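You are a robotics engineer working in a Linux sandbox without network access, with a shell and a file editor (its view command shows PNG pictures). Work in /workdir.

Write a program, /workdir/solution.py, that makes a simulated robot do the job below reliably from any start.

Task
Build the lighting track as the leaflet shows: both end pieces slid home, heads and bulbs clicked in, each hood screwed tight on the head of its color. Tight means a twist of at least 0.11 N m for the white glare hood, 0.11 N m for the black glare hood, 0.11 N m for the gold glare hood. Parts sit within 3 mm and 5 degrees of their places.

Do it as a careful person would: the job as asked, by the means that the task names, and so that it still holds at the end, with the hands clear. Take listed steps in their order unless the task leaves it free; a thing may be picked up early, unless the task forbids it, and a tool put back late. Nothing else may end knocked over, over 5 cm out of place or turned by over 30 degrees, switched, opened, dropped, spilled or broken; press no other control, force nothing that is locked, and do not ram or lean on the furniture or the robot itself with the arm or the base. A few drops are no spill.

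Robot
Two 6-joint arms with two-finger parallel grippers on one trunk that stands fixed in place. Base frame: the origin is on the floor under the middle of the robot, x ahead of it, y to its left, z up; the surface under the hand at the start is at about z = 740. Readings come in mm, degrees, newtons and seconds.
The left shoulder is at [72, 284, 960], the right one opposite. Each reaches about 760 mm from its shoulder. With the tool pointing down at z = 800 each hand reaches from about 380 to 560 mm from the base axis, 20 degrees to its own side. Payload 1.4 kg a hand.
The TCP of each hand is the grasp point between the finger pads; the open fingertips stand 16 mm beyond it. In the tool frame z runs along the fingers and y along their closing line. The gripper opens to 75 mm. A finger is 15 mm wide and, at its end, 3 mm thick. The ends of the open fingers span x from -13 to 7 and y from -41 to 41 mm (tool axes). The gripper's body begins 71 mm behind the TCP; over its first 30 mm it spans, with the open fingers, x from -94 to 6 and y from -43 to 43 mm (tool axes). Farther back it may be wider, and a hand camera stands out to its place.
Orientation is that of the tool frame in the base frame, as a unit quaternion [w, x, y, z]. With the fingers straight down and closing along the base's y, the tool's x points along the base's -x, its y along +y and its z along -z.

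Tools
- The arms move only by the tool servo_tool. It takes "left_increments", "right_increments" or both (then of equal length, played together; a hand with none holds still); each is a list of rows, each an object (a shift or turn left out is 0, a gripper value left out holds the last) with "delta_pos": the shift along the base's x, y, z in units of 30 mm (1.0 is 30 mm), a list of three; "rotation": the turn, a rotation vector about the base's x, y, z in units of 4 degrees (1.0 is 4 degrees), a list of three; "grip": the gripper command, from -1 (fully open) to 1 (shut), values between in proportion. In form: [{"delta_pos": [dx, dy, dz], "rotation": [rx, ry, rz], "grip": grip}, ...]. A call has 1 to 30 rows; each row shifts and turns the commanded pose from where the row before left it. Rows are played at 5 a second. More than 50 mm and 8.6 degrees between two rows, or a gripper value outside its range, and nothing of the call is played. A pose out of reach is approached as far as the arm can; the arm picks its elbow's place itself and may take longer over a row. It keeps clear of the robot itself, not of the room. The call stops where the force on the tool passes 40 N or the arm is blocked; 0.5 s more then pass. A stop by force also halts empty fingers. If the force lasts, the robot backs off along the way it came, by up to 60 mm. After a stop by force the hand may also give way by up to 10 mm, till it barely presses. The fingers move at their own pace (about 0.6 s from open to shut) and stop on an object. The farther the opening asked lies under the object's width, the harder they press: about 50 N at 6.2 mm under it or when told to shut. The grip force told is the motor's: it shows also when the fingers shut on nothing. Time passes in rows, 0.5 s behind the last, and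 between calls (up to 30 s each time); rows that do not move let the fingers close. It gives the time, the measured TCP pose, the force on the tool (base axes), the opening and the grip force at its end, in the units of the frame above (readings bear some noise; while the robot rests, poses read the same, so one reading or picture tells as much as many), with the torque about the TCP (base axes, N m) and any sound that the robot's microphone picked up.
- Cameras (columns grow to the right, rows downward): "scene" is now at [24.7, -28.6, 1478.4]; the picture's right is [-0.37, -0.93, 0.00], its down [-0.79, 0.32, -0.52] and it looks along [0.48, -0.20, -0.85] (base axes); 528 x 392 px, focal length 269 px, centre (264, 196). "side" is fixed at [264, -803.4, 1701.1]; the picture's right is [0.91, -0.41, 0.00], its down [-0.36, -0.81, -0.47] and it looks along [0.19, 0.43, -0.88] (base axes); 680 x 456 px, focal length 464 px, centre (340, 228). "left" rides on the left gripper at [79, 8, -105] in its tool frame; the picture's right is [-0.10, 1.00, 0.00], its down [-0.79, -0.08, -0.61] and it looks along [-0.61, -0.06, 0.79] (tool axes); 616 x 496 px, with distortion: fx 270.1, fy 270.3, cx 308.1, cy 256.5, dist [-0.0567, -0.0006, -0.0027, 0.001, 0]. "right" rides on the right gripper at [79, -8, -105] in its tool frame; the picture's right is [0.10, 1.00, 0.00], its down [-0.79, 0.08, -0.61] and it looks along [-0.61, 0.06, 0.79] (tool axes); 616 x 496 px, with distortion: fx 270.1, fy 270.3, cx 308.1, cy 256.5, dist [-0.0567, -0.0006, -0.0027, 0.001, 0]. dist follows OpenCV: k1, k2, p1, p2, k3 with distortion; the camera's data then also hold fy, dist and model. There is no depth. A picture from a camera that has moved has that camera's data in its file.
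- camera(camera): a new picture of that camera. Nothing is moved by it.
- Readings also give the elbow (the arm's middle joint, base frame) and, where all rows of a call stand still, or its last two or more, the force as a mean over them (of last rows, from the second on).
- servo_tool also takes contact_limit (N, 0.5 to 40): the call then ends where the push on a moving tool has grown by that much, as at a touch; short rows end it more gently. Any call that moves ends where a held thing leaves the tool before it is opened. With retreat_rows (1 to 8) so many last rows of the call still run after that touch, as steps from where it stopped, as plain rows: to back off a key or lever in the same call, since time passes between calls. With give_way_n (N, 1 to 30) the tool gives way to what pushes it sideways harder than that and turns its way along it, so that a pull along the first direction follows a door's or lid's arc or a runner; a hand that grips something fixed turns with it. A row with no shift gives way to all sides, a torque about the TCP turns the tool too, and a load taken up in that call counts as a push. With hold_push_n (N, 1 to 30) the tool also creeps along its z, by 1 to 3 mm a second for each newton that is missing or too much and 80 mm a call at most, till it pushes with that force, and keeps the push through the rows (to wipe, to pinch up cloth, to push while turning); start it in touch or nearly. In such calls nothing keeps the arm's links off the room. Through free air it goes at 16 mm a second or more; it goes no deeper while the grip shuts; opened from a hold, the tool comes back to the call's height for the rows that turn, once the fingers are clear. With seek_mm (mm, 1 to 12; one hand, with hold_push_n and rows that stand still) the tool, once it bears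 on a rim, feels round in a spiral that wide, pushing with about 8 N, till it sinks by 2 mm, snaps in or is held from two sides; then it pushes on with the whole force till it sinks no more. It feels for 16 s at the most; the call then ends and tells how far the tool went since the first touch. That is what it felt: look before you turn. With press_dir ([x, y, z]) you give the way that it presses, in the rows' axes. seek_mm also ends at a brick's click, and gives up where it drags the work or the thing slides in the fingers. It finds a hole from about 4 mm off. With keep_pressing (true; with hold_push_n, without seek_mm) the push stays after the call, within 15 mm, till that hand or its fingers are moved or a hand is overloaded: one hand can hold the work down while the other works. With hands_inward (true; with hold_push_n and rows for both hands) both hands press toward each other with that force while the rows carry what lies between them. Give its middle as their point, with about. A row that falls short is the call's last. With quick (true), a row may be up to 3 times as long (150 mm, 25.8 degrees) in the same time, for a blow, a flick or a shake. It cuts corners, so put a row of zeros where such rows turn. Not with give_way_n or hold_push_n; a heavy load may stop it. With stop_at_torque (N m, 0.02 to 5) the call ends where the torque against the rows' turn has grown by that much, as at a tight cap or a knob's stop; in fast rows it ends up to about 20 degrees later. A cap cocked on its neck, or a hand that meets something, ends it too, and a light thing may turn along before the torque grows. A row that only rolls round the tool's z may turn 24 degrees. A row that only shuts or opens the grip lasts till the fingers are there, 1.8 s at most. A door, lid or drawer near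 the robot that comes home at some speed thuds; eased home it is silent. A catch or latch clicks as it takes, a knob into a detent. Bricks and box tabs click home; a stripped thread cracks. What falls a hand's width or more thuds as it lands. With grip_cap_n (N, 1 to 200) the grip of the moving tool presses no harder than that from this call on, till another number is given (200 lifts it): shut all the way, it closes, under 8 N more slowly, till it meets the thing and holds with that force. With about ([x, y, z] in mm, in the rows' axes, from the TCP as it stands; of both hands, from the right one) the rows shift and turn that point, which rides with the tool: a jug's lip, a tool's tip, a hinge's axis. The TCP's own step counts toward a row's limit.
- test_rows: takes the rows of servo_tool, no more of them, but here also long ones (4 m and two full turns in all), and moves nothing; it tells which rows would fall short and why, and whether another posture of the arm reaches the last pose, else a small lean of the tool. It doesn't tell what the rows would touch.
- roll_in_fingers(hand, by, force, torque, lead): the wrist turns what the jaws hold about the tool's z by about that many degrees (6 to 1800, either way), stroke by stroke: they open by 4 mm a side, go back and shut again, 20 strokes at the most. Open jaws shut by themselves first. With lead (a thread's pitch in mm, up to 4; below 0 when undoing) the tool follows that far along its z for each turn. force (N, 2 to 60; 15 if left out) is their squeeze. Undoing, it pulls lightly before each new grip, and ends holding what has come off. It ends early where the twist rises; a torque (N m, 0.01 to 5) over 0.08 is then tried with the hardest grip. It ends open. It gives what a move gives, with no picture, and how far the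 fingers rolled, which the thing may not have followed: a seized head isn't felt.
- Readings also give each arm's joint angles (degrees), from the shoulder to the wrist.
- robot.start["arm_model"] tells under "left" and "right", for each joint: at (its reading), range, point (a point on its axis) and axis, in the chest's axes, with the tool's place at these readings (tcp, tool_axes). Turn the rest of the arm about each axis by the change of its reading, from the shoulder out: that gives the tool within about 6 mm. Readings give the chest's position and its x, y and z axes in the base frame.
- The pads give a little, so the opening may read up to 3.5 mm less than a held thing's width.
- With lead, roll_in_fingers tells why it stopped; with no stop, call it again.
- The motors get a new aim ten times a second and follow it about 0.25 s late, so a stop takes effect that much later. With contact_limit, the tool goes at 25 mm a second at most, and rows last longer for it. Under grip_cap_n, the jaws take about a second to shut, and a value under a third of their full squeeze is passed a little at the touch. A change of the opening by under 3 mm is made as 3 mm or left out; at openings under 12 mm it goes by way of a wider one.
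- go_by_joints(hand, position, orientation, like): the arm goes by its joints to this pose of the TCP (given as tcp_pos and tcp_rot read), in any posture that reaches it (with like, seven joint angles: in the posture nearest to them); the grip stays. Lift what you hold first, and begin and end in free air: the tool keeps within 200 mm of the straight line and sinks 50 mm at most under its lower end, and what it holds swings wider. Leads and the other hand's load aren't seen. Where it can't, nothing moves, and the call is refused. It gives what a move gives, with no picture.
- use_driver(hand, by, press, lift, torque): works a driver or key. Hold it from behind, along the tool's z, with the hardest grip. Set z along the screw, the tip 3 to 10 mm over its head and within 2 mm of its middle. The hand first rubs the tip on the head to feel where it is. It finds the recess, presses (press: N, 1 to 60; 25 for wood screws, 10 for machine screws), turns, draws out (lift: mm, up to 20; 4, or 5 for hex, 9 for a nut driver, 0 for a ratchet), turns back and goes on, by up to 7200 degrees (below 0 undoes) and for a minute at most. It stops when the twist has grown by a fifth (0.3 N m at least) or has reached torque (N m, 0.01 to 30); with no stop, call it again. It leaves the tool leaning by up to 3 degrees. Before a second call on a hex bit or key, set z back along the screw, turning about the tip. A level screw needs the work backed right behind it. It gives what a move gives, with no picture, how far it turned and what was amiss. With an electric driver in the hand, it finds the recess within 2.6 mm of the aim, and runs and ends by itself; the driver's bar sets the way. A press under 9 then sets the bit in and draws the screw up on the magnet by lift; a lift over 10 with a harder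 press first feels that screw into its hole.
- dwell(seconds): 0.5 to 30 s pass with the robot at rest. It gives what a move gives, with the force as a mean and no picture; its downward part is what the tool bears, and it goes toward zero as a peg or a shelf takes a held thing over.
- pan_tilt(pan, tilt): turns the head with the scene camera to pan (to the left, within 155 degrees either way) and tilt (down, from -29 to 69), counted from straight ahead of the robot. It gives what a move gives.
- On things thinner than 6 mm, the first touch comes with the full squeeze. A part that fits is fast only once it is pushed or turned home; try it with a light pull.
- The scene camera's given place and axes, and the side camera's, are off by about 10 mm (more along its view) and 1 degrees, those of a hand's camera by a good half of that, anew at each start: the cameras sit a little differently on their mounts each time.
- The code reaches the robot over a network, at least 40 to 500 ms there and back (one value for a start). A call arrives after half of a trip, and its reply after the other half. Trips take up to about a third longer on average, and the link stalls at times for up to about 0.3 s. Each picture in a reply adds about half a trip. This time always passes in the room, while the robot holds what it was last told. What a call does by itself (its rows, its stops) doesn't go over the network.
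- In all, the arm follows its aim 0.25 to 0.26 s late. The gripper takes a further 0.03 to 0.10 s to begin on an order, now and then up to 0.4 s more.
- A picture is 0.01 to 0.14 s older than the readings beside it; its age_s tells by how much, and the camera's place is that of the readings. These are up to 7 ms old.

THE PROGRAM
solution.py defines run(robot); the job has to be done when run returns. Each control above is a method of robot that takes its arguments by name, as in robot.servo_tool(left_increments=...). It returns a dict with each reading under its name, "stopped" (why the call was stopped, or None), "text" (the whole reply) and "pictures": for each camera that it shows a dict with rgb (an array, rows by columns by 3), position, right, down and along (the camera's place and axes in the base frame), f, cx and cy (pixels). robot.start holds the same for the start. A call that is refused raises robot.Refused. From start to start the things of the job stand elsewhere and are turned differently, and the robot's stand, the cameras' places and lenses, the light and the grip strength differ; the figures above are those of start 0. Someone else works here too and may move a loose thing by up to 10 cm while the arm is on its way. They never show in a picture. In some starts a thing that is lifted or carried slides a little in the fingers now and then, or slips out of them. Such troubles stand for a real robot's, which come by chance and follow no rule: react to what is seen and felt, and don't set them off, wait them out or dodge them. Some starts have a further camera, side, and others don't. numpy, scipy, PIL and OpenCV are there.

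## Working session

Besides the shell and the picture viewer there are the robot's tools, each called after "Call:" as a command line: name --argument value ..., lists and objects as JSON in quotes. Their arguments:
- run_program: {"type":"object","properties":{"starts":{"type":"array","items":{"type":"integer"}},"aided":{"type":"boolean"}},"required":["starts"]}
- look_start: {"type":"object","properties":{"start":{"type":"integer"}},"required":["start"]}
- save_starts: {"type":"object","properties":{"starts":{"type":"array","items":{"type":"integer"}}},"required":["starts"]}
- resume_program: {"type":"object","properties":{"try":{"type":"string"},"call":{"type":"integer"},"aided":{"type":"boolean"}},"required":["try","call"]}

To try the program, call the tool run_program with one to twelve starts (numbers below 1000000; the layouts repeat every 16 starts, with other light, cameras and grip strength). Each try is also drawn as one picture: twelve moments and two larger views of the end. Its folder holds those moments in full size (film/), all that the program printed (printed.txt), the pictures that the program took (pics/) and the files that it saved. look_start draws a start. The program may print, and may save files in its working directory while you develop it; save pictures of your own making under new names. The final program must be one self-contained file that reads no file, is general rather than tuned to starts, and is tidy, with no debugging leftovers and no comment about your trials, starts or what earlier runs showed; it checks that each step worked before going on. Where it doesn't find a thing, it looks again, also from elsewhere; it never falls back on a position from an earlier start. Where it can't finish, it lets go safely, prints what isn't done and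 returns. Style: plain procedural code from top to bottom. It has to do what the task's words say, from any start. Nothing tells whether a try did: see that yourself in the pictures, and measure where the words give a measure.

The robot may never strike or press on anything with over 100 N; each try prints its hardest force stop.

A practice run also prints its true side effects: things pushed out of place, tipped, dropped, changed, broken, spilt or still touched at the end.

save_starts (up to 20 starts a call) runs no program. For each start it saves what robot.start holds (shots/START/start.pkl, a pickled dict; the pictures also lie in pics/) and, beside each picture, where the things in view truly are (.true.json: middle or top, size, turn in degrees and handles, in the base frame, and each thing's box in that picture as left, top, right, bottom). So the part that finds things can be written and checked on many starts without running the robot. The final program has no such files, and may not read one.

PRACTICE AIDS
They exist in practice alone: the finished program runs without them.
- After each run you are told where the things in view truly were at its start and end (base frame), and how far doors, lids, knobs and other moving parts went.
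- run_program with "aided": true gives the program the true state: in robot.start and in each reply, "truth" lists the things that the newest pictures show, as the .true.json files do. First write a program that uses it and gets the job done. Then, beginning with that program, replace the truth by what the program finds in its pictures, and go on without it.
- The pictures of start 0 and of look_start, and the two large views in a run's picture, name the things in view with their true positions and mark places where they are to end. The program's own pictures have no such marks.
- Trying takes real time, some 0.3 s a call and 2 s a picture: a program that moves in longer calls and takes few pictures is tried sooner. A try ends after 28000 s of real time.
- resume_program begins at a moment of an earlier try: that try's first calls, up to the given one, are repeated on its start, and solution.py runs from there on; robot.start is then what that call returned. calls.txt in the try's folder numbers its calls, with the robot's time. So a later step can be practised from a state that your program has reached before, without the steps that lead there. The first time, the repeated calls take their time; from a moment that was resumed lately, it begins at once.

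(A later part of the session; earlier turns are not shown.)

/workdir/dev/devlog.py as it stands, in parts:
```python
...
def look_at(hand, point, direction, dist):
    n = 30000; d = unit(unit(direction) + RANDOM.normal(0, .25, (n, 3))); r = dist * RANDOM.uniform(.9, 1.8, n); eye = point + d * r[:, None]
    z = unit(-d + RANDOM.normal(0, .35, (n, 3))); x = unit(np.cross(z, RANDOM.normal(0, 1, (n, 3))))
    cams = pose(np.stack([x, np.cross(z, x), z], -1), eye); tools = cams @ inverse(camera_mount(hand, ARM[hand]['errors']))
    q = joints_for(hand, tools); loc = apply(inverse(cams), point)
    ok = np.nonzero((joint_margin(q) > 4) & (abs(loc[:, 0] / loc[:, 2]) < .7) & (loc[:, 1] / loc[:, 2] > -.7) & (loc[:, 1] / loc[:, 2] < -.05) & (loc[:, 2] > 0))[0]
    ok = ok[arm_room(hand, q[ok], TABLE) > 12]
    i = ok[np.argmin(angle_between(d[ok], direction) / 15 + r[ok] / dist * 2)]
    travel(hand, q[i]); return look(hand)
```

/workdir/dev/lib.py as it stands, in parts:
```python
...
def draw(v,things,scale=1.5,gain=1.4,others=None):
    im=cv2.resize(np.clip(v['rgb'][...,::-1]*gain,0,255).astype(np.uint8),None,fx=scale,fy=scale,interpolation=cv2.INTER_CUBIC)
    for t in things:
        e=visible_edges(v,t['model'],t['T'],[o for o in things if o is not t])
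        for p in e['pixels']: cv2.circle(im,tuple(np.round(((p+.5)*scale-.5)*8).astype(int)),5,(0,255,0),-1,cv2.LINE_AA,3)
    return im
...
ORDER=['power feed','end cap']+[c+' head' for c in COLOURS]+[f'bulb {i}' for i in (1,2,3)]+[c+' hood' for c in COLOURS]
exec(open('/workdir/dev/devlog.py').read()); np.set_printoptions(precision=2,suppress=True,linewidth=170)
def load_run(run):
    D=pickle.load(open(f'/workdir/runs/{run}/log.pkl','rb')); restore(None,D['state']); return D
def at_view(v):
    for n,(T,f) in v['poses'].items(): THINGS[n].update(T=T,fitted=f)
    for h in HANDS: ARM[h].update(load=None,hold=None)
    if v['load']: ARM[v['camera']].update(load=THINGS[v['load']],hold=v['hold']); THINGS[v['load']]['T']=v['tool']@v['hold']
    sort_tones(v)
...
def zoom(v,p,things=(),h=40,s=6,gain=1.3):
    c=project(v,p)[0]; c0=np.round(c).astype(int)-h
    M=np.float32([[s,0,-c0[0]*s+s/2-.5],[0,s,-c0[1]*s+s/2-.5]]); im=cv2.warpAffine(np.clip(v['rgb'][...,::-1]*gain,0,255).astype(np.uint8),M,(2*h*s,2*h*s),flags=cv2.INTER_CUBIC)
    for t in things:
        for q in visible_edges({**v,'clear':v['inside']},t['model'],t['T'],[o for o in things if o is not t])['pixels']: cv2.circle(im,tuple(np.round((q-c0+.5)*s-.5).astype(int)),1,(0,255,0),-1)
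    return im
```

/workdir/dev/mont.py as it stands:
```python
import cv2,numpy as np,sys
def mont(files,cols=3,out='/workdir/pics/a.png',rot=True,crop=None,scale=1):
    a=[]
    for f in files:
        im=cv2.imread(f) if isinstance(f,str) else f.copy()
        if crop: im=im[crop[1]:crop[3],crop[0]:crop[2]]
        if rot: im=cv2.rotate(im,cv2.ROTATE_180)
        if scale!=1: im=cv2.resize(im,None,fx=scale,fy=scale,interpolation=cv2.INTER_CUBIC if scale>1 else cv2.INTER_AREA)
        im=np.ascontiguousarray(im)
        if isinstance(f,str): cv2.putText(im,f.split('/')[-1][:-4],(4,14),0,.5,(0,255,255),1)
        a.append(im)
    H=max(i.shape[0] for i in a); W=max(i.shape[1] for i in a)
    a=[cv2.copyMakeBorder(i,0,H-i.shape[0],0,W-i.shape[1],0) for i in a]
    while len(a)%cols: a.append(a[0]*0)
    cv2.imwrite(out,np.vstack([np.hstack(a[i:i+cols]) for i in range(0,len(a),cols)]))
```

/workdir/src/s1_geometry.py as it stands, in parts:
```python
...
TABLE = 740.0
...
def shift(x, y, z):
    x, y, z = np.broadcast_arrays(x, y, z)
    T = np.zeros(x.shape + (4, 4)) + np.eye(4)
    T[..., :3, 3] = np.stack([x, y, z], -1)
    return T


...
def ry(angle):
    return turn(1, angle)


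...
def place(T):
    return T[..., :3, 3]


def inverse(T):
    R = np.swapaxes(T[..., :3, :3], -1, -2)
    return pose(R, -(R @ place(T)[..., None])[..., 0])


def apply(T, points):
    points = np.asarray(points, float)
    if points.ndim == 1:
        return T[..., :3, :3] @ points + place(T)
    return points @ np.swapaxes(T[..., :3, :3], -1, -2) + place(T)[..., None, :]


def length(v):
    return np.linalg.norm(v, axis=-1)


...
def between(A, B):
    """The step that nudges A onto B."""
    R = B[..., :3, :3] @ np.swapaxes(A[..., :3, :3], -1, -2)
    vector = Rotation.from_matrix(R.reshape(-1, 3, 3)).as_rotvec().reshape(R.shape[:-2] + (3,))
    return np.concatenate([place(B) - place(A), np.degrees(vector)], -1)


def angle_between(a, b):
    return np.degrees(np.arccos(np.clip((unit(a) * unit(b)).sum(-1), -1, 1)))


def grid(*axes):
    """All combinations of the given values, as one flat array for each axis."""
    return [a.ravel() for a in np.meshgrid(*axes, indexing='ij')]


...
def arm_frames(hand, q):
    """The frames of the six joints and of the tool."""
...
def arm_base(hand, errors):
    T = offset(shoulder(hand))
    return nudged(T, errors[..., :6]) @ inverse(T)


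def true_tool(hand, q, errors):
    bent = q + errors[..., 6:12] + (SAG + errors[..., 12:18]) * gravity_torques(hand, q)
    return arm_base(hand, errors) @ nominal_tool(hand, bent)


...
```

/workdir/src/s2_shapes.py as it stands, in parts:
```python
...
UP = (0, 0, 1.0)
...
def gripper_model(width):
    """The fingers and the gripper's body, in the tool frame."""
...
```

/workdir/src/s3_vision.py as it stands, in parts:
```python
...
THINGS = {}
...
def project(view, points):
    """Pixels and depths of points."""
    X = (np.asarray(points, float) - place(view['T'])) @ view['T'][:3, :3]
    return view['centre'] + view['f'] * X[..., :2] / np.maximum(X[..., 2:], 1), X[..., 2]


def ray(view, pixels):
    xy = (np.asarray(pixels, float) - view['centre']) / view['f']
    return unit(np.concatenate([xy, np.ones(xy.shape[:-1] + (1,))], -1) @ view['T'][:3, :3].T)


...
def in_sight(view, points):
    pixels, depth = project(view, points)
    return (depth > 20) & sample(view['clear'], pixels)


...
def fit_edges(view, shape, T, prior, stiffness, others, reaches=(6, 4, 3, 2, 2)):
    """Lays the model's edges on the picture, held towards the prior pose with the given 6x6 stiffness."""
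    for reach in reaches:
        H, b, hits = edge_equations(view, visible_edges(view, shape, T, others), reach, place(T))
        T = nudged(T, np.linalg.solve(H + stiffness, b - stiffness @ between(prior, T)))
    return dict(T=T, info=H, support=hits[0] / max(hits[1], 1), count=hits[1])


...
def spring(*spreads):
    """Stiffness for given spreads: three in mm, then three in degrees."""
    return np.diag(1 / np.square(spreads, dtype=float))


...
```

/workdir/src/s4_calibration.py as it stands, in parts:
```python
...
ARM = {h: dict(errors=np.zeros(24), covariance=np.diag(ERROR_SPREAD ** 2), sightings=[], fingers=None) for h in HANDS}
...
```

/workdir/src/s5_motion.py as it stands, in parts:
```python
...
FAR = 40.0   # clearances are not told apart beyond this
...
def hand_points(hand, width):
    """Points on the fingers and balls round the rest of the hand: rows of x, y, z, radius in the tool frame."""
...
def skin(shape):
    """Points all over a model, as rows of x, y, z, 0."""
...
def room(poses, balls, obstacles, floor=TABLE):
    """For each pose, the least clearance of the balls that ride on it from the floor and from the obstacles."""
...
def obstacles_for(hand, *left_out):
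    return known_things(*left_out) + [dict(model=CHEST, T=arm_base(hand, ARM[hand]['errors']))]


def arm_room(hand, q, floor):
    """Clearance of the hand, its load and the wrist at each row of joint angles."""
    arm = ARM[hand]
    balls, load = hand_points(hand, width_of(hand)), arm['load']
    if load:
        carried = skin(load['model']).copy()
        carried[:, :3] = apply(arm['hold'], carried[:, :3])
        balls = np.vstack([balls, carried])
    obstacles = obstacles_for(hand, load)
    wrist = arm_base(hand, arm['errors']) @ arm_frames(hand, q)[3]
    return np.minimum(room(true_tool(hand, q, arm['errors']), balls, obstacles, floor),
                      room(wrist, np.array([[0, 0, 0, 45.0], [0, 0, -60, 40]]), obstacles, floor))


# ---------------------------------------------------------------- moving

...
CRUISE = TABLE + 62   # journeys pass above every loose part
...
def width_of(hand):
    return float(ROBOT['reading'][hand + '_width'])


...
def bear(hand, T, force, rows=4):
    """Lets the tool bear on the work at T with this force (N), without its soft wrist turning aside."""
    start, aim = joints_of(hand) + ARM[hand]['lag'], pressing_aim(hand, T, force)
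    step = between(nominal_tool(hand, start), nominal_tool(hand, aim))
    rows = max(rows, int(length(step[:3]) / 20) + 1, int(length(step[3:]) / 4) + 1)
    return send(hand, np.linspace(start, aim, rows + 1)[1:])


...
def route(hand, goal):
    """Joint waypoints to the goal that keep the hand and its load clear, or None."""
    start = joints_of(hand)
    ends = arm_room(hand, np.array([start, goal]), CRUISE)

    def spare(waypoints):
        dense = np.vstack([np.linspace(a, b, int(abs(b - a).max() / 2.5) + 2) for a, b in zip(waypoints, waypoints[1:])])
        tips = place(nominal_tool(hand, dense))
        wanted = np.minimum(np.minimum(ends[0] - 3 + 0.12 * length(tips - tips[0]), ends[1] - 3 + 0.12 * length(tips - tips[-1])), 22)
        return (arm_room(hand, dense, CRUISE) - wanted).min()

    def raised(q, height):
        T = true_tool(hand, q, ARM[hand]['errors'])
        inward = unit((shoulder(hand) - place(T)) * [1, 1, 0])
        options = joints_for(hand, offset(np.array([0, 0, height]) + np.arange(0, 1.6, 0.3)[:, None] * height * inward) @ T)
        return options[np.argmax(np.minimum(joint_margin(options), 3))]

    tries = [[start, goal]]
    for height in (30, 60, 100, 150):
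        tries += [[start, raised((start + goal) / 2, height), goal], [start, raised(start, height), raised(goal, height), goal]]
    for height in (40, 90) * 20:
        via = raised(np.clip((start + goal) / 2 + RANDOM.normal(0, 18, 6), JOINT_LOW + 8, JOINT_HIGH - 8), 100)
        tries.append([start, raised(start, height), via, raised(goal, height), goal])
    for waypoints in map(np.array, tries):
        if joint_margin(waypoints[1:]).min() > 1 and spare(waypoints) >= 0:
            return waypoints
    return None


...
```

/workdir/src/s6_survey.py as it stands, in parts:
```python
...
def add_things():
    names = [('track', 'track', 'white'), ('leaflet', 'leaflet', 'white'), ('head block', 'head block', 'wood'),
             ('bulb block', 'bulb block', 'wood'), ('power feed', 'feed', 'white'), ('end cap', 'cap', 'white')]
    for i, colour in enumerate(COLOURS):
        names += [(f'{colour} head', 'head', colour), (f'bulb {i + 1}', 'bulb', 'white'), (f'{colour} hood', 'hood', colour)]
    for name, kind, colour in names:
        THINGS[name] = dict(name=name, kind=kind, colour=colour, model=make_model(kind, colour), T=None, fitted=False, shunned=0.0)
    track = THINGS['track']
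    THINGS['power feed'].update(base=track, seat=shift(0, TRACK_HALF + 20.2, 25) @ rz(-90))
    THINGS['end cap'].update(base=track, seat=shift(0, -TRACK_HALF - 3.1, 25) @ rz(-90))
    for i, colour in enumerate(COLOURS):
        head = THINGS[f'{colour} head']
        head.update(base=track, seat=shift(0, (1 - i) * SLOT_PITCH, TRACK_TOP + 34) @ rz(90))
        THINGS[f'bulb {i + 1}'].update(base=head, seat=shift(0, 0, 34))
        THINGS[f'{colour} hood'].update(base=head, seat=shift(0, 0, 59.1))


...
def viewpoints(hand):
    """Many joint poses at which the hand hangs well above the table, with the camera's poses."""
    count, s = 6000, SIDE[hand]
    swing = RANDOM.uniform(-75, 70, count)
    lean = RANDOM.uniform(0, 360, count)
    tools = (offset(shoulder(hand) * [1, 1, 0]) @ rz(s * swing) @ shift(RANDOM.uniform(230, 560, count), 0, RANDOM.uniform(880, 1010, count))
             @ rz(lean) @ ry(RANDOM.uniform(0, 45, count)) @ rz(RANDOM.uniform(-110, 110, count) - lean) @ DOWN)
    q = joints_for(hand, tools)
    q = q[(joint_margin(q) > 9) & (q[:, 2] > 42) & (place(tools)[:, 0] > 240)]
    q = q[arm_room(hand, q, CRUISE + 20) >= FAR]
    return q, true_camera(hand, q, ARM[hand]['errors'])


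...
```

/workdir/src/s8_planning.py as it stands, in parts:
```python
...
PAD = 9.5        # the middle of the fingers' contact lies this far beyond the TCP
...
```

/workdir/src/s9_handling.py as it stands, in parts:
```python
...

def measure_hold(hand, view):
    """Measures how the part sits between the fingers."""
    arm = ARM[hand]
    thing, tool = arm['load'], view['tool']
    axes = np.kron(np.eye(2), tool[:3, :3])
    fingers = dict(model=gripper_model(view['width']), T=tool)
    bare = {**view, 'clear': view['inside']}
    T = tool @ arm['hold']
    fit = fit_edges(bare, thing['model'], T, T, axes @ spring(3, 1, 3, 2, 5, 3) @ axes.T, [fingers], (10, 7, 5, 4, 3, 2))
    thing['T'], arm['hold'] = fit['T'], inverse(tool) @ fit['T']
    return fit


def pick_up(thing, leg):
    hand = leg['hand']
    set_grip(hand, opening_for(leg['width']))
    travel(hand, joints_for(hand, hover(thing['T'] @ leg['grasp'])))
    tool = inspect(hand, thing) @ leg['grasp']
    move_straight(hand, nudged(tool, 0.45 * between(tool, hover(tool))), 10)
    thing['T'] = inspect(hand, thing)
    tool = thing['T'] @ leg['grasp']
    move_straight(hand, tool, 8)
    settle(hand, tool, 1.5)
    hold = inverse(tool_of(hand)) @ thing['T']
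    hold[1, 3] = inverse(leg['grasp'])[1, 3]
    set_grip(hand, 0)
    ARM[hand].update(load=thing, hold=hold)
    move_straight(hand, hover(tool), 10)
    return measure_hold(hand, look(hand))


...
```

Call:
resume_program --try "011_start10" --call 208 --aided true

```text
start 10: the program crashed; ended at 445 s after 7 calls; force stops 0; side effects: none; picture: runs/016_start10/film.png
truly, at the start (base frame, mm): power feed middle [220.0, 436.0, 753.0], turned 8.0 degrees; end cap middle [356.0, -64.0, 753.0], turned -49.0 degrees; white track head middle [330.0, 218.0, 766.0], turned -150.0 degrees; black track head middle [595.0, 501.0, 766.0], turned -21.0 degrees; gold track head middle [353.0, 705.0, 766.0], turned -137.0 degrees; spot bulb middle [597.0, 220.0, 765.0], turned -138.0 degrees; spot bulb middle [502.0, 358.0, 765.0], turned -91.0 degrees; spot bulb middle [213.0, 185.0, 765.0], turned -154.0 degrees; white glare hood middle [532.0, -187.0, 763.0], turned 55.0 degrees; black glare hood middle [607.0, -69.0, 763.0], turned 66.0 degrees; gold glare hood middle [342.0, -214.0, 763.0], turned 120.0 degrees; bulb block middle [540.0, 206.0, 751.0], turned -87.0 degrees; head block middle [511.0, 540.0, 751.0], turned -90.0 degrees
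truly, at the end (base frame, mm): power feed middle [411.0, 480.0, 765.0], turned -90.0 degrees; end cap middle [412.0, 61.0, 765.0], turned -90.0 degrees; white track head middle [411.0, 380.0, 806.0], turned 89.0 degrees; black track head middle [595.0, 501.0, 766.0], turned -21.0 degrees; gold track head middle [305.0, 692.0, 766.0], turned -179.0 degrees; spot bulb middle [597.0, 220.0, 765.0], turned -138.0 degrees; spot bulb middle [502.0, 358.0, 765.0], turned -91.0 degrees; spot bulb middle [213.0, 185.0, 765.0], turned -154.0 degrees; white glare hood middle [532.0, -187.0, 763.0], turned 55.0 degrees; black glare hood middle [607.0, -69.0, 763.0], turned 66.0 degrees; gold glare hood middle [342.0, -214.0, 763.0], turned 120.0 degrees; head block middle [511.0, 540.0, 751.0], turned -90.0 degrees
Traceback (most recent call last):
  File "solution.py", line 1739, in run
    for d in ([0, 1, -.3], [0, .5, -1], [1, .4, -.3], [-1, .4, -.3]): look_at(hand, apply(T, [0, 0, -42]), T[:3, :3] @ d, 75)
                                                                      ~~~~~~~^^^^^^^^^^^^^^^^^^^^^^^^^^^^^^^^^^^^^^^^^^^^^^^^
  File "solution.py", line 1733, in look_at
    i = ok[np.argmin(angle_between(d[ok], direction) / 15 + r[ok] / dist * 2)]
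           ~~~~~~~~~^^^^^^^^^^^^^^^^^^^^^^^^^^^^^^^^^^^^^^^^^^^^^^^^^^^^^^^^^
ValueError: attempt to get argmin of an empty sequence
```

```bash
cd /workdir; cat > dev/t23.py <<'EOF'
exec(open('/workdir/dev/lib.py').read())
D=load_run('016_start10'); V=D['views']; ims=[]
for v,(n,p,r) in zip(V,[('gold head',[0,0,-42],36)]*4+[('white head',[0,0,35],36)]*2+[('track',[0,0,32],36),('bulb 1',[0,0,-5],36),('gold hood',[0,0,0],42)]):
    at_view(v); th=THINGS[n]; X=apply(th['T'],p); h=int(r*v['f']/project(v,X)[1]); im=zoom(v,X,[],h=h,s=5,gain=1.5)
    ims.append(cv2.resize(im,(480,480),interpolation=cv2.INTER_AREA))
mont(ims,4,rot=False)
EOF
python dev/t23.py
```

```text
(no output)
```

View /workdir/pics/a.png

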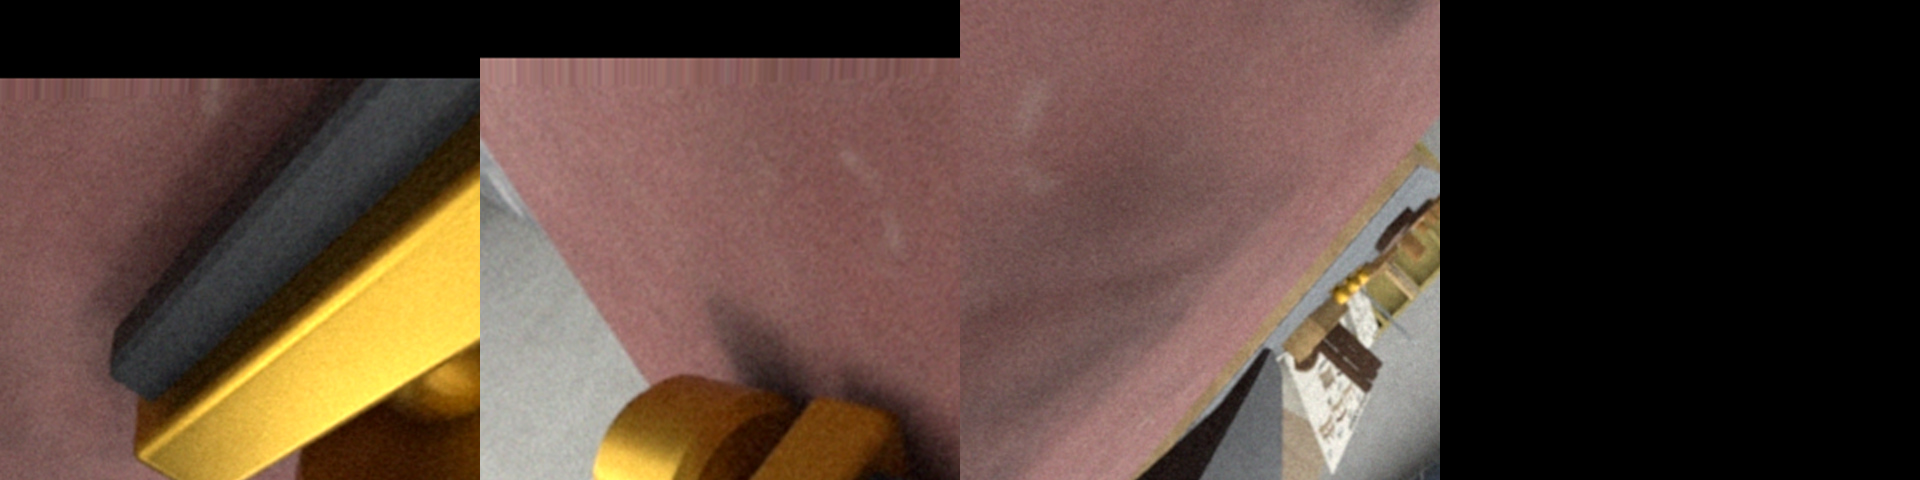

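```bash
cd /workdir; python - <<'EOF'
exec(open('/workdir/dev/lib.py').read())
D=load_run('016_start10')
for l in D['log']:
    r=l[2]; print(l[0],r.get('time'),r.get('left_tcp_pos'),r.get('left_contact_force'),r.get('heard'),[(t['centre'],t['yaw']) for t in r.get('truth',[]) if t['name']=='gold track head'])
import glob
ims=[cv2.resize(cv2.imread(f)[100:330,:300],None,fx=1.6,fy=1.6) for f in sorted(glob.glob('runs/016_start10/film/*'))[-8:]]
print(sorted(glob.glob('runs/016_start10/film/*'))[-8:])
at_view(D['views'][0]); ims+=[cv2.resize(draw(v,[THINGS['gold head']],1),ims[0].shape[1::-1]) for v in D['views']]
mont(ims,4,rot=False)
EOF
```

```text
servo_tool 425.9 [398.7, 380.3, 892.1] [1.0, -0.8, -3.2] None [([353.0, 705.0, 766.0], -137.0)]
servo_tool 430.2 [457.3, 721.0, 779.1] [-5.1, -5.0, 0.8] None [([353.0, 705.0, 766.0], -137.0)]
camera None None None None [([353.0, 705.0, 766.0], -137.0)]
servo_tool 436.6 [338.2, 672.6, 824.6] [0.1, -2.6, 8.0] None [([306.0, 692.0, 766.0], -179.0)]
camera None None None None [([306.0, 692.0, 766.0], -179.0)]
servo_tool 443.6 [394.6, 721.7, 801.4] [-2.1, -2.3, 3.0] None [([305.0, 692.0, 766.0], -179.0)]
camera None None None None [([305.0, 692.0, 766.0], -179.0)]
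['runs/016_start10/film/04_423s.png', 'runs/016_start10/film/05_423s.png', 'runs/016_start10/film/06_445s.png', 'runs/016_start10/film/07_445s.png', 'runs/016_start10/film/08_445s.png', 'runs/016_start10/film/09_445s.png', 'runs/016_start10/film/10_445s.png', 'runs/016_start10/film/11_445s.png']
```

View /workdir/pics/a.png

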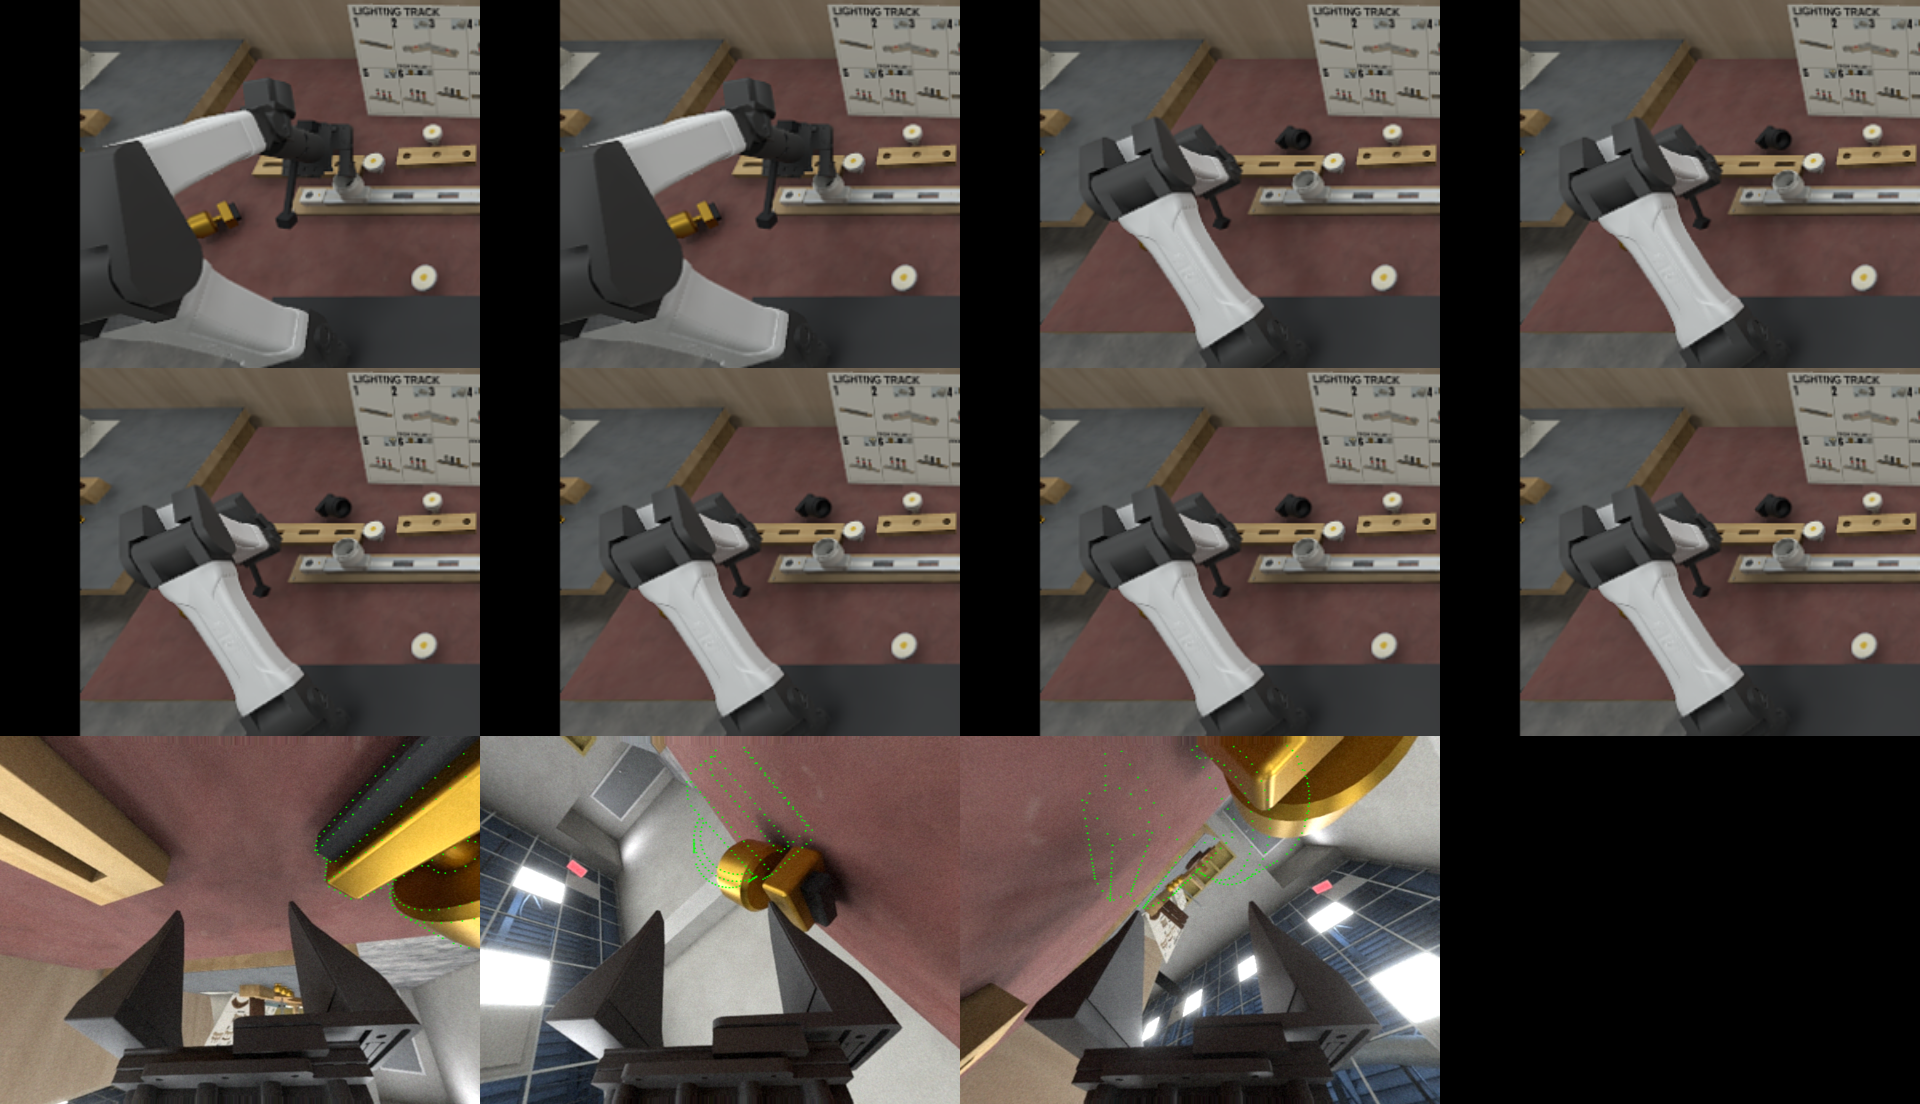

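```bash
cd /workdir; python - <<'EOF'
exec(open('/workdir/dev/lib.py').read())
D=load_run('016_start10'); V=D['views']; v=V[0]; at_view(v); th=THINGS['gold head']
th['T']=fit_edges(v,th['model'],th['T'],th['T'],spring(4,4,4,3,3,3),[],(14,10,7,5,3,2))['T']
a=[p for p in ([25,5,-42],[-25,5,-42]) if in_sight(v,apply(th['T'],p))][0]
ims=[zoom(v,apply(th['T'],a),[],h=60,s=8,gain=2.5),zoom(v,apply(th['T'],a),[th],h=60,s=8,gain=2.5)]
print(v['f']/project(v,apply(th['T'],a))[1]*8,'px/mm')
v=V[1]; X=place(v['T'])+100*ray(v,[480,215]); ims.append(zoom(v,X,[],h=60,s=8,gain=3.5))
mont([cv2.resize(i,(640,640)) for i in ims],3,rot=False)
EOF
```

```text
24.671467120684902 px/mm
```

View /workdir/pics/a.png

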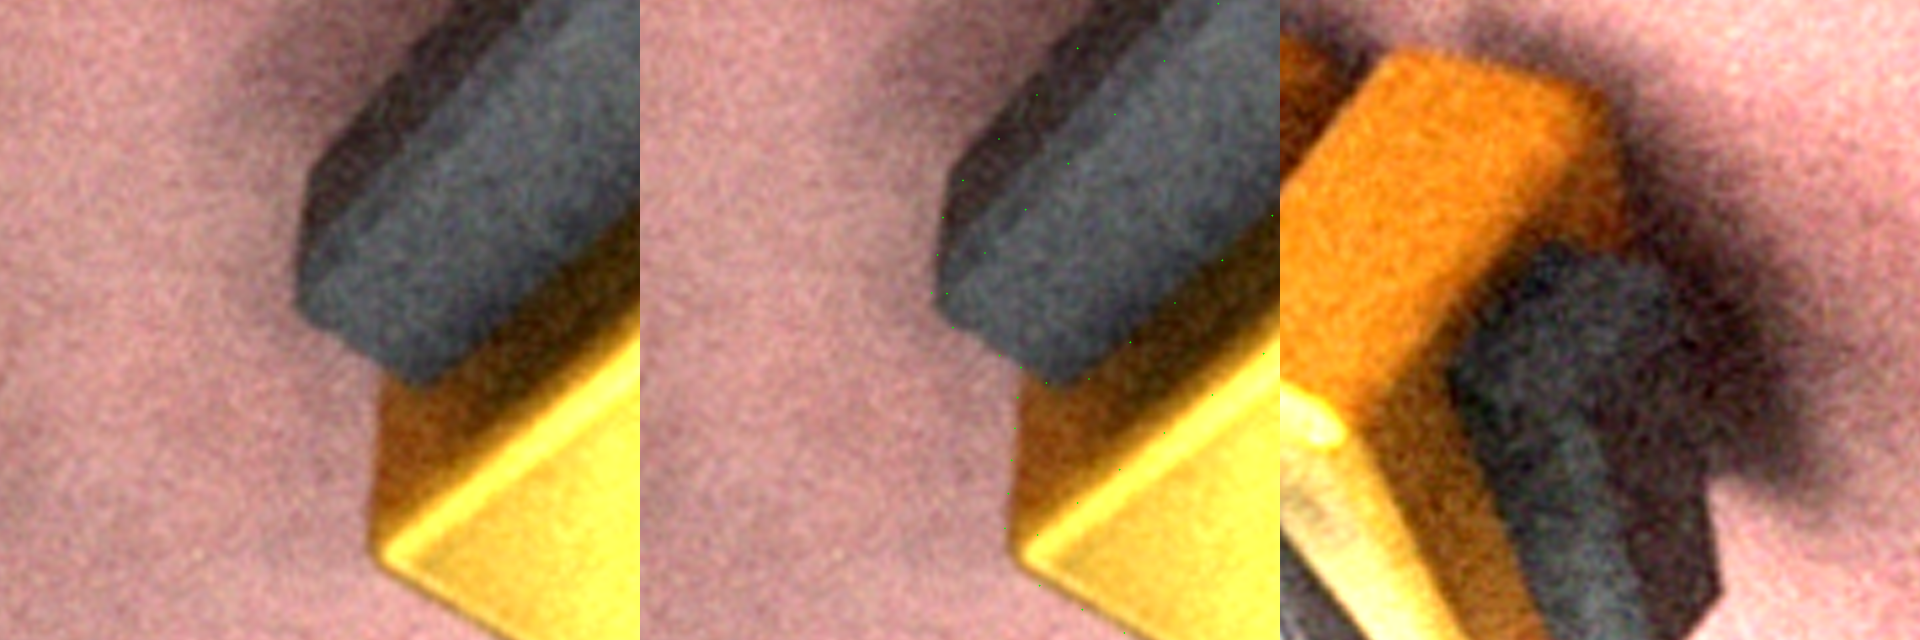

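```bash
cd /workdir
python - <<'EOF'
p='/workdir/src/s5_motion.py'; s=open(p).read()
a=s.index('def arm_room'); b=s.index('# ---------------------------------------------------------------- moving')
s=s[:a]+'''def arm_room(hand, q):
    """For each row of joint angles, the clearance of the hand, its load and the wrist: from things, and from the cruising level."""
    arm = ARM[hand]
    balls, load = hand_points(hand, width_of(hand)), arm['load']
    if load:
        carried = skin(load['model']).copy()
        carried[:, :3] = apply(arm['hold'], carried[:, :3])
        balls = np.vstack([balls, carried])
    bodies = [(true_tool(hand, q, arm['errors']), balls),
              (arm_base(hand, arm['errors']) @ arm_frames(hand, q)[3], np.array([[0, 0, 0, 45.0], [0, 0, -60, 40]]))]
    return np.min([[room(*body, obstacles_for(hand, load)), room(*body, [], CRUISE)] for body in bodies], 0).T


'''+s[b:]
s=s.replace("ends = arm_room(hand, np.array([start, goal]), CRUISE)","ends = arm_room(hand, np.array([start, goal])) - [2, 5]")
s=s.replace('''        wanted = np.minimum(np.minimum(ends[0] - 3 + 0.12 * length(tips - tips[0]), ends[1] - 3 + 0.12 * length(tips - tips[-1])), 22)
        return (arm_room(hand, dense, CRUISE) - wanted).min()''','''        wanted = np.minimum(ends[0] + 0.15 * length(tips - tips[0])[:, None], ends[1] + 0.15 * length(tips - tips[-1])[:, None])
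        return (arm_room(hand, dense) - np.minimum(wanted, 22)).min()''')
open(p,'w').write(s)
p='/workdir/src/s6_survey.py'; s=open(p).read()
s=s.replace("q = q[arm_room(hand, q, CRUISE + 20) >= FAR]","q = q[arm_room(hand, q).min(1) >= FAR]")
s=s.replace("seat=shift(0, 0, 34))","seat=shift(0, 0, 40))")
open(p,'w').write(s)
p='/workdir/dev/devlog.py'; s=open(p).read()
s=s.replace("arm_room(hand, q[ok], TABLE) > 12","arm_room(hand, q[ok])[:, 0] > 15")
open(p,'w').write(s)
p='/workdir/src/s9_handling.py'; s=open(p).read()
a=s.index('def measure_hold'); b=s.index('def pick_up')
s=s[:a]+'''def measure_hold(hand, view):
    """Measures how the part sits between the fingers, where it may have slid or pivoted. Gives the fit's support."""
    arm = ARM[hand]
    thing, tool = arm['load'], view['tool']
    axes = np.kron(np.eye(2), tool[:3, :3])
    stiffness = axes @ spring(3, 1, 3, 2, 5, 3) @ axes.T
    fingers = dict(model=gripper_model(view['width']), T=tool)
    bare, fits = {**view, 'clear': view['inside']}, []
    for x, z, angle in zip(*grid((0, -5, 5), (0, -4, 4, 9), (0, -8, 8, -16, 16, -25, 25))):
        T = tool @ shift(x, 0, PAD + z) @ ry(angle) @ shift(0, 0, -PAD) @ arm['hold']
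        fit = fit_edges(bare, thing['model'], T, T, stiffness, [fingers], (8, 5, 3))
        change = between(tool @ arm['hold'], fit['T'])
        fits.append((fit['support'] - 0.003 * length(change[:3]) - 0.002 * length(change[3:]), fit['T']))
    starts = [T for _, T in sorted(fits, key=lambda fit: -fit[0])[:3]]
    fit = max((fit_edges(bare, thing['model'], T, T, stiffness, [fingers], (3, 2.5, 2, 2)) for T in starts), key=lambda fit: fit['support'])
    thing['T'], arm['hold'] = fit['T'], inverse(tool) @ fit['T']
    return fit['support']


'''+s[b:]
open(p,'w').write(s)
EOF
cat > dev/t24.py <<'EOF'
exec(open('/workdir/dev/lib.py').read())
np.set_printoptions(precision=1,suppress=True)
def truth_for(v,th):
    n=th['name']; n='spot bulb' if th['kind']=='bulb' else n.replace(' head',' track head').replace(' hood',' glare hood')
    r=D['log'][v['call']-1-base][2]
    c=[u for u in r['truth'] if u['name']==n]; return min(c,key=lambda u:length(np.array(u['centre'])-place(th['T'])))
for run in sys.argv[1:]:
    D=load_run(run); base=D['state']['call']-len(D['log'])
    for v in D['views']:
        if not v['load']: continue
        at_view(v); th=THINGS[v['load']]; t0=time.time(); s=measure_hold(v['camera'],v); u=truth_for(v,th)
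        print(v['call'],th['name'],round(s,2),'chg',between(v['hold'],ARM[v['camera']]['hold']),'tilt',angle_between(th['T'][:3,2],UP).round(1),u['tilt'],'err',place(th['T'])-u['centre'],round(time.time()-t0,1))
EOF
OMP_NUM_THREADS=1 python dev/t24.py 015_start10 014_start10
```

```text
189 white head 0.78 chg [-0.1 -0.1  0.3 -0.2  0.  -0.4] tilt 0.2 1 err [13.8 -4.3 -0.2] 0.8
191 white head 0.78 chg [-0.1 -0.   0.3  0.1  0.1  0.1] tilt 0.6 1 err [14.1 -4.7  1.2] 0.9
201 white head 0.8 chg [ 1.2 -0.2 -1.1  0.4  2.3 -0.1] tilt 1.6 1 err [11.5 -7.2 -4.2] 0.9
203 white head 0.78 chg [ 1.1 -0.3 -1.1  0.4  2.3 -0.2] tilt 3.7 4 err [13.  -6.4  0.9] 0.8
213 white head 0.82 chg [-0.1  0.   0.2  0.   0.3 -0. ] tilt 0.5 1 err [13.5 -4.  -1. ] 0.8
215 white head 0.84 chg [ 0.   0.1 -0.1  0.1  0.2  0.2] tilt 0.4 0 err [13.5 -5.1  0.9] 0.8
225 white head 0.83 chg [ 0.5 -0.  -0.4 -0.1  1.1 -0.3] tilt 0.6 1 err [13.2 -5.9  0.1] 0.8
227 white head 0.84 chg [ 0.2 -0.  -0.   0.3  1.4  0.1] tilt 1.6 1 err [14.2 -5.7  0.8] 0.8
237 white head 0.64 chg [ 4.6 -0.4 -3.3  1.1 14.4  0.7] tilt 11.7 9 err [10.5 -5.1 -1.6] 0.8
239 white head 0.72 chg [ 4.2 -0.2 -3.4  1.6 13.5  1.6] tilt 15.7 14 err [12.  -4.2  0.6] 0.8
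249 white head 0.84 chg [ 3.9 -0.1 -4.9 -1.9 16.8 -1.5] tilt 14.8 14 err [10.9 -4.2 -2.2] 0.8
251 white head 0.86 chg [ 3.9 -0.1 -5.4 -0.6 16.3 -0.4] tilt 21.0 22 err [13.4 -4.8  2. ] 0.8
262 white head 0.83 chg [ 5.2 -0.5 -6.7 -2.5 22.9 -2.6] tilt 20.4 19 err [12.1 -3.9 -1.2] 0.8
264 white head 0.84 chg [ 5.6 -0.4 -7.3 -1.4 23.  -1.5] tilt 24.6 24 err [12.6 -3.6  1.4] 0.8
275 white head 0.84 chg [ 4.5 -0.6 -4.5 -1.5 23.9 -1.3] tilt 23.9 23 err [14.  -3.7  0.3] 0.9
277 white head 0.9 chg [ 4.8 -0.6 -5.2 -2.5 23.9 -2. ] tilt 23.6 23 err [13.1 -4.7  1. ] 0.9
144 end cap 0.73 chg [-0.8 -0.2  1.   1.2  1.5  0.7] tilt 1.7 0 err [13.9 -1.8 -1.2] 0.3
146 end cap 0.57 chg [-0.5 -0.1  0.6  0.5  0.   0.2] tilt 2.5 1 err [13.6 -1.3 -0.4] 0.3
148 end cap 0.55 chg [-0.4 -0.2  0.5  1.   0.2  0.7] tilt 1.9 1 err [13.4 -0.3 -0.8] 0.3
150 end cap 0.51 chg [-0.1  0.1  0.4 -0.7  0.9  0.1] tilt 0.6 1 err [14.2  1.1 -0.6] 0.3
152 end cap 0.42 chg [ 0.   0.1  0.5 -0.4 -1.3  0.7] tilt 0.4 1 err [14.4  2.5  0.1] 0.3
154 end cap 0.44 chg [-0.1  0.1  0.6 -0.4 -1.3  0.7] tilt 0.7 1 err [13.9  4.9 -0.9] 0.3
170 white head 0.86 chg [-0.3  0.  -0.3 -0.1  0.1  0. ] tilt 73.2 73 err [15.6 -3.2  0.8] 0.8
173 white head 0.82 chg [-0.2  0.   0.3  0.5  0.2  0.8] tilt 1.7 1 err [13.  -4.8  0. ] 0.7
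179 white head 0.8 chg [-0.1  0.   0.4 -0.4  0.1 -0.7] tilt 0.5 0 err [13.8 -4.3  0.5] 0.8
205 black head 0.83 chg [ 1.6  0.3  1.3 -2.6  2.   1. ] tilt 71.0 73 err [14.6 -5.6  2.3] 0.7
221 black head 0.83 chg [ 0.1 -0.1 -0.2 -0.1  0.2  0.3] tilt 73.6 73 err [13.4 -5.7  0.6] 0.8
224 black head 0.75 chg [-0.1 -0.   0.3  0.   0.1  0. ] tilt 1.0 1 err [14.1 -4.7  0.2] 0.8
228 black head 0.76 chg [-0.   0.   0.  -0.   0.1 -0.1] tilt 0.4 1 err [14.3 -5.5  0.8] 0.8
232 black head 0.76 chg [-0.1  0.   0.1 -0.  -0.1 -0. ] tilt 0.4 0 err [14.3 -4.3  0.6] 0.7
234 black head 0.75 chg [-0.  -0.   0.  -0.2  0.  -0.2] tilt 0.2 0 err [13.8 -3.7 -0. ] 0.8
236 black head 0.75 chg [-0.  -0.   0.   0.2  0.   0.1] tilt 0.2 0 err [13.9 -3.9  0.5] 0.7
258 gold head 0.88 chg [-0.1  0.  -0.5 -0.1  0.3 -0.1] tilt 73.7 73 err [11.5 -3.8  2.3] 0.8
261 gold head 0.79 chg [ 0.2 -0.1  0.3  0.1  0.6  0.4] tilt 1.9 1 err [15.  -4.7  0.3] 0.8
265 gold head 0.8 chg [-0.  -0.1  0.1  0.6  0.1  0.5] tilt 0.1 1 err [14.4 -4.2  0.5] 0.8
286 bulb 1 0.79 chg [ 0.5 -0.1 -0.3  0.3  0.8 -0. ] tilt 0.8 0 err [13.3 -4.8 -0.1] 0.5
288 bulb 1 0.8 chg [ 0.8  0.2 -0.3 -0.3  1.1  0. ] tilt 1.3 0 err [11.7 -4.1  1.8] 0.5
294 bulb 1 0.73 chg [-0.5 -0.1  0.1  0.2 -0.7  0. ] tilt 0.5 1 err [14.1 -5.1 -0.4] 0.5
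300 bulb 1 0.76 chg [ 3.7  0.  -1.2 -0.1 10.3  0. ] tilt 7.8 8 err [12.1 -4.3  1.5] 0.5
304 bulb 1 0.75 chg [ 2.6  0.4 -1.  -0.6  6.9  0.2] tilt 6.9 6 err [12.4 -5.3  0.4] 0.5
310 bulb 1 0.73 chg [ 0.3  0.3 -0.1 -0.4  0.4  0.2] tilt 0.6 1 err [12.1 -3.4  1.8] 0.5
313 bulb 1 0.75 chg [-0.5 -0.4  1.7  0.5  0.4 -0.2] tilt 0.8 1 err [13.1 -4.7 -0.4] 0.5
315 bulb 1 0.74 chg [-0.5  0.2  0.5 -0.7 -0.7  0.3] tilt 1.1 1 err [12.8 -3.7  0.4] 0.5
317 bulb 1 0.74 chg [-0.2  0.5  0.4 -1.  -0.3  0.4] tilt 1.5 1 err [12.7 -4.   0.6] 0.5
319 bulb 1 0.75 chg [-0.5  0.2  0.5 -0.5 -0.8  0.2] tilt 1.1 1 err [12.7 -4.6 -0.4] 0.5
321 bulb 1 0.7 chg [-0.6  0.   0.3 -0.3 -1.   0.1] tilt 1.2 1 err [13.  -4.5  0.1] 0.5
```

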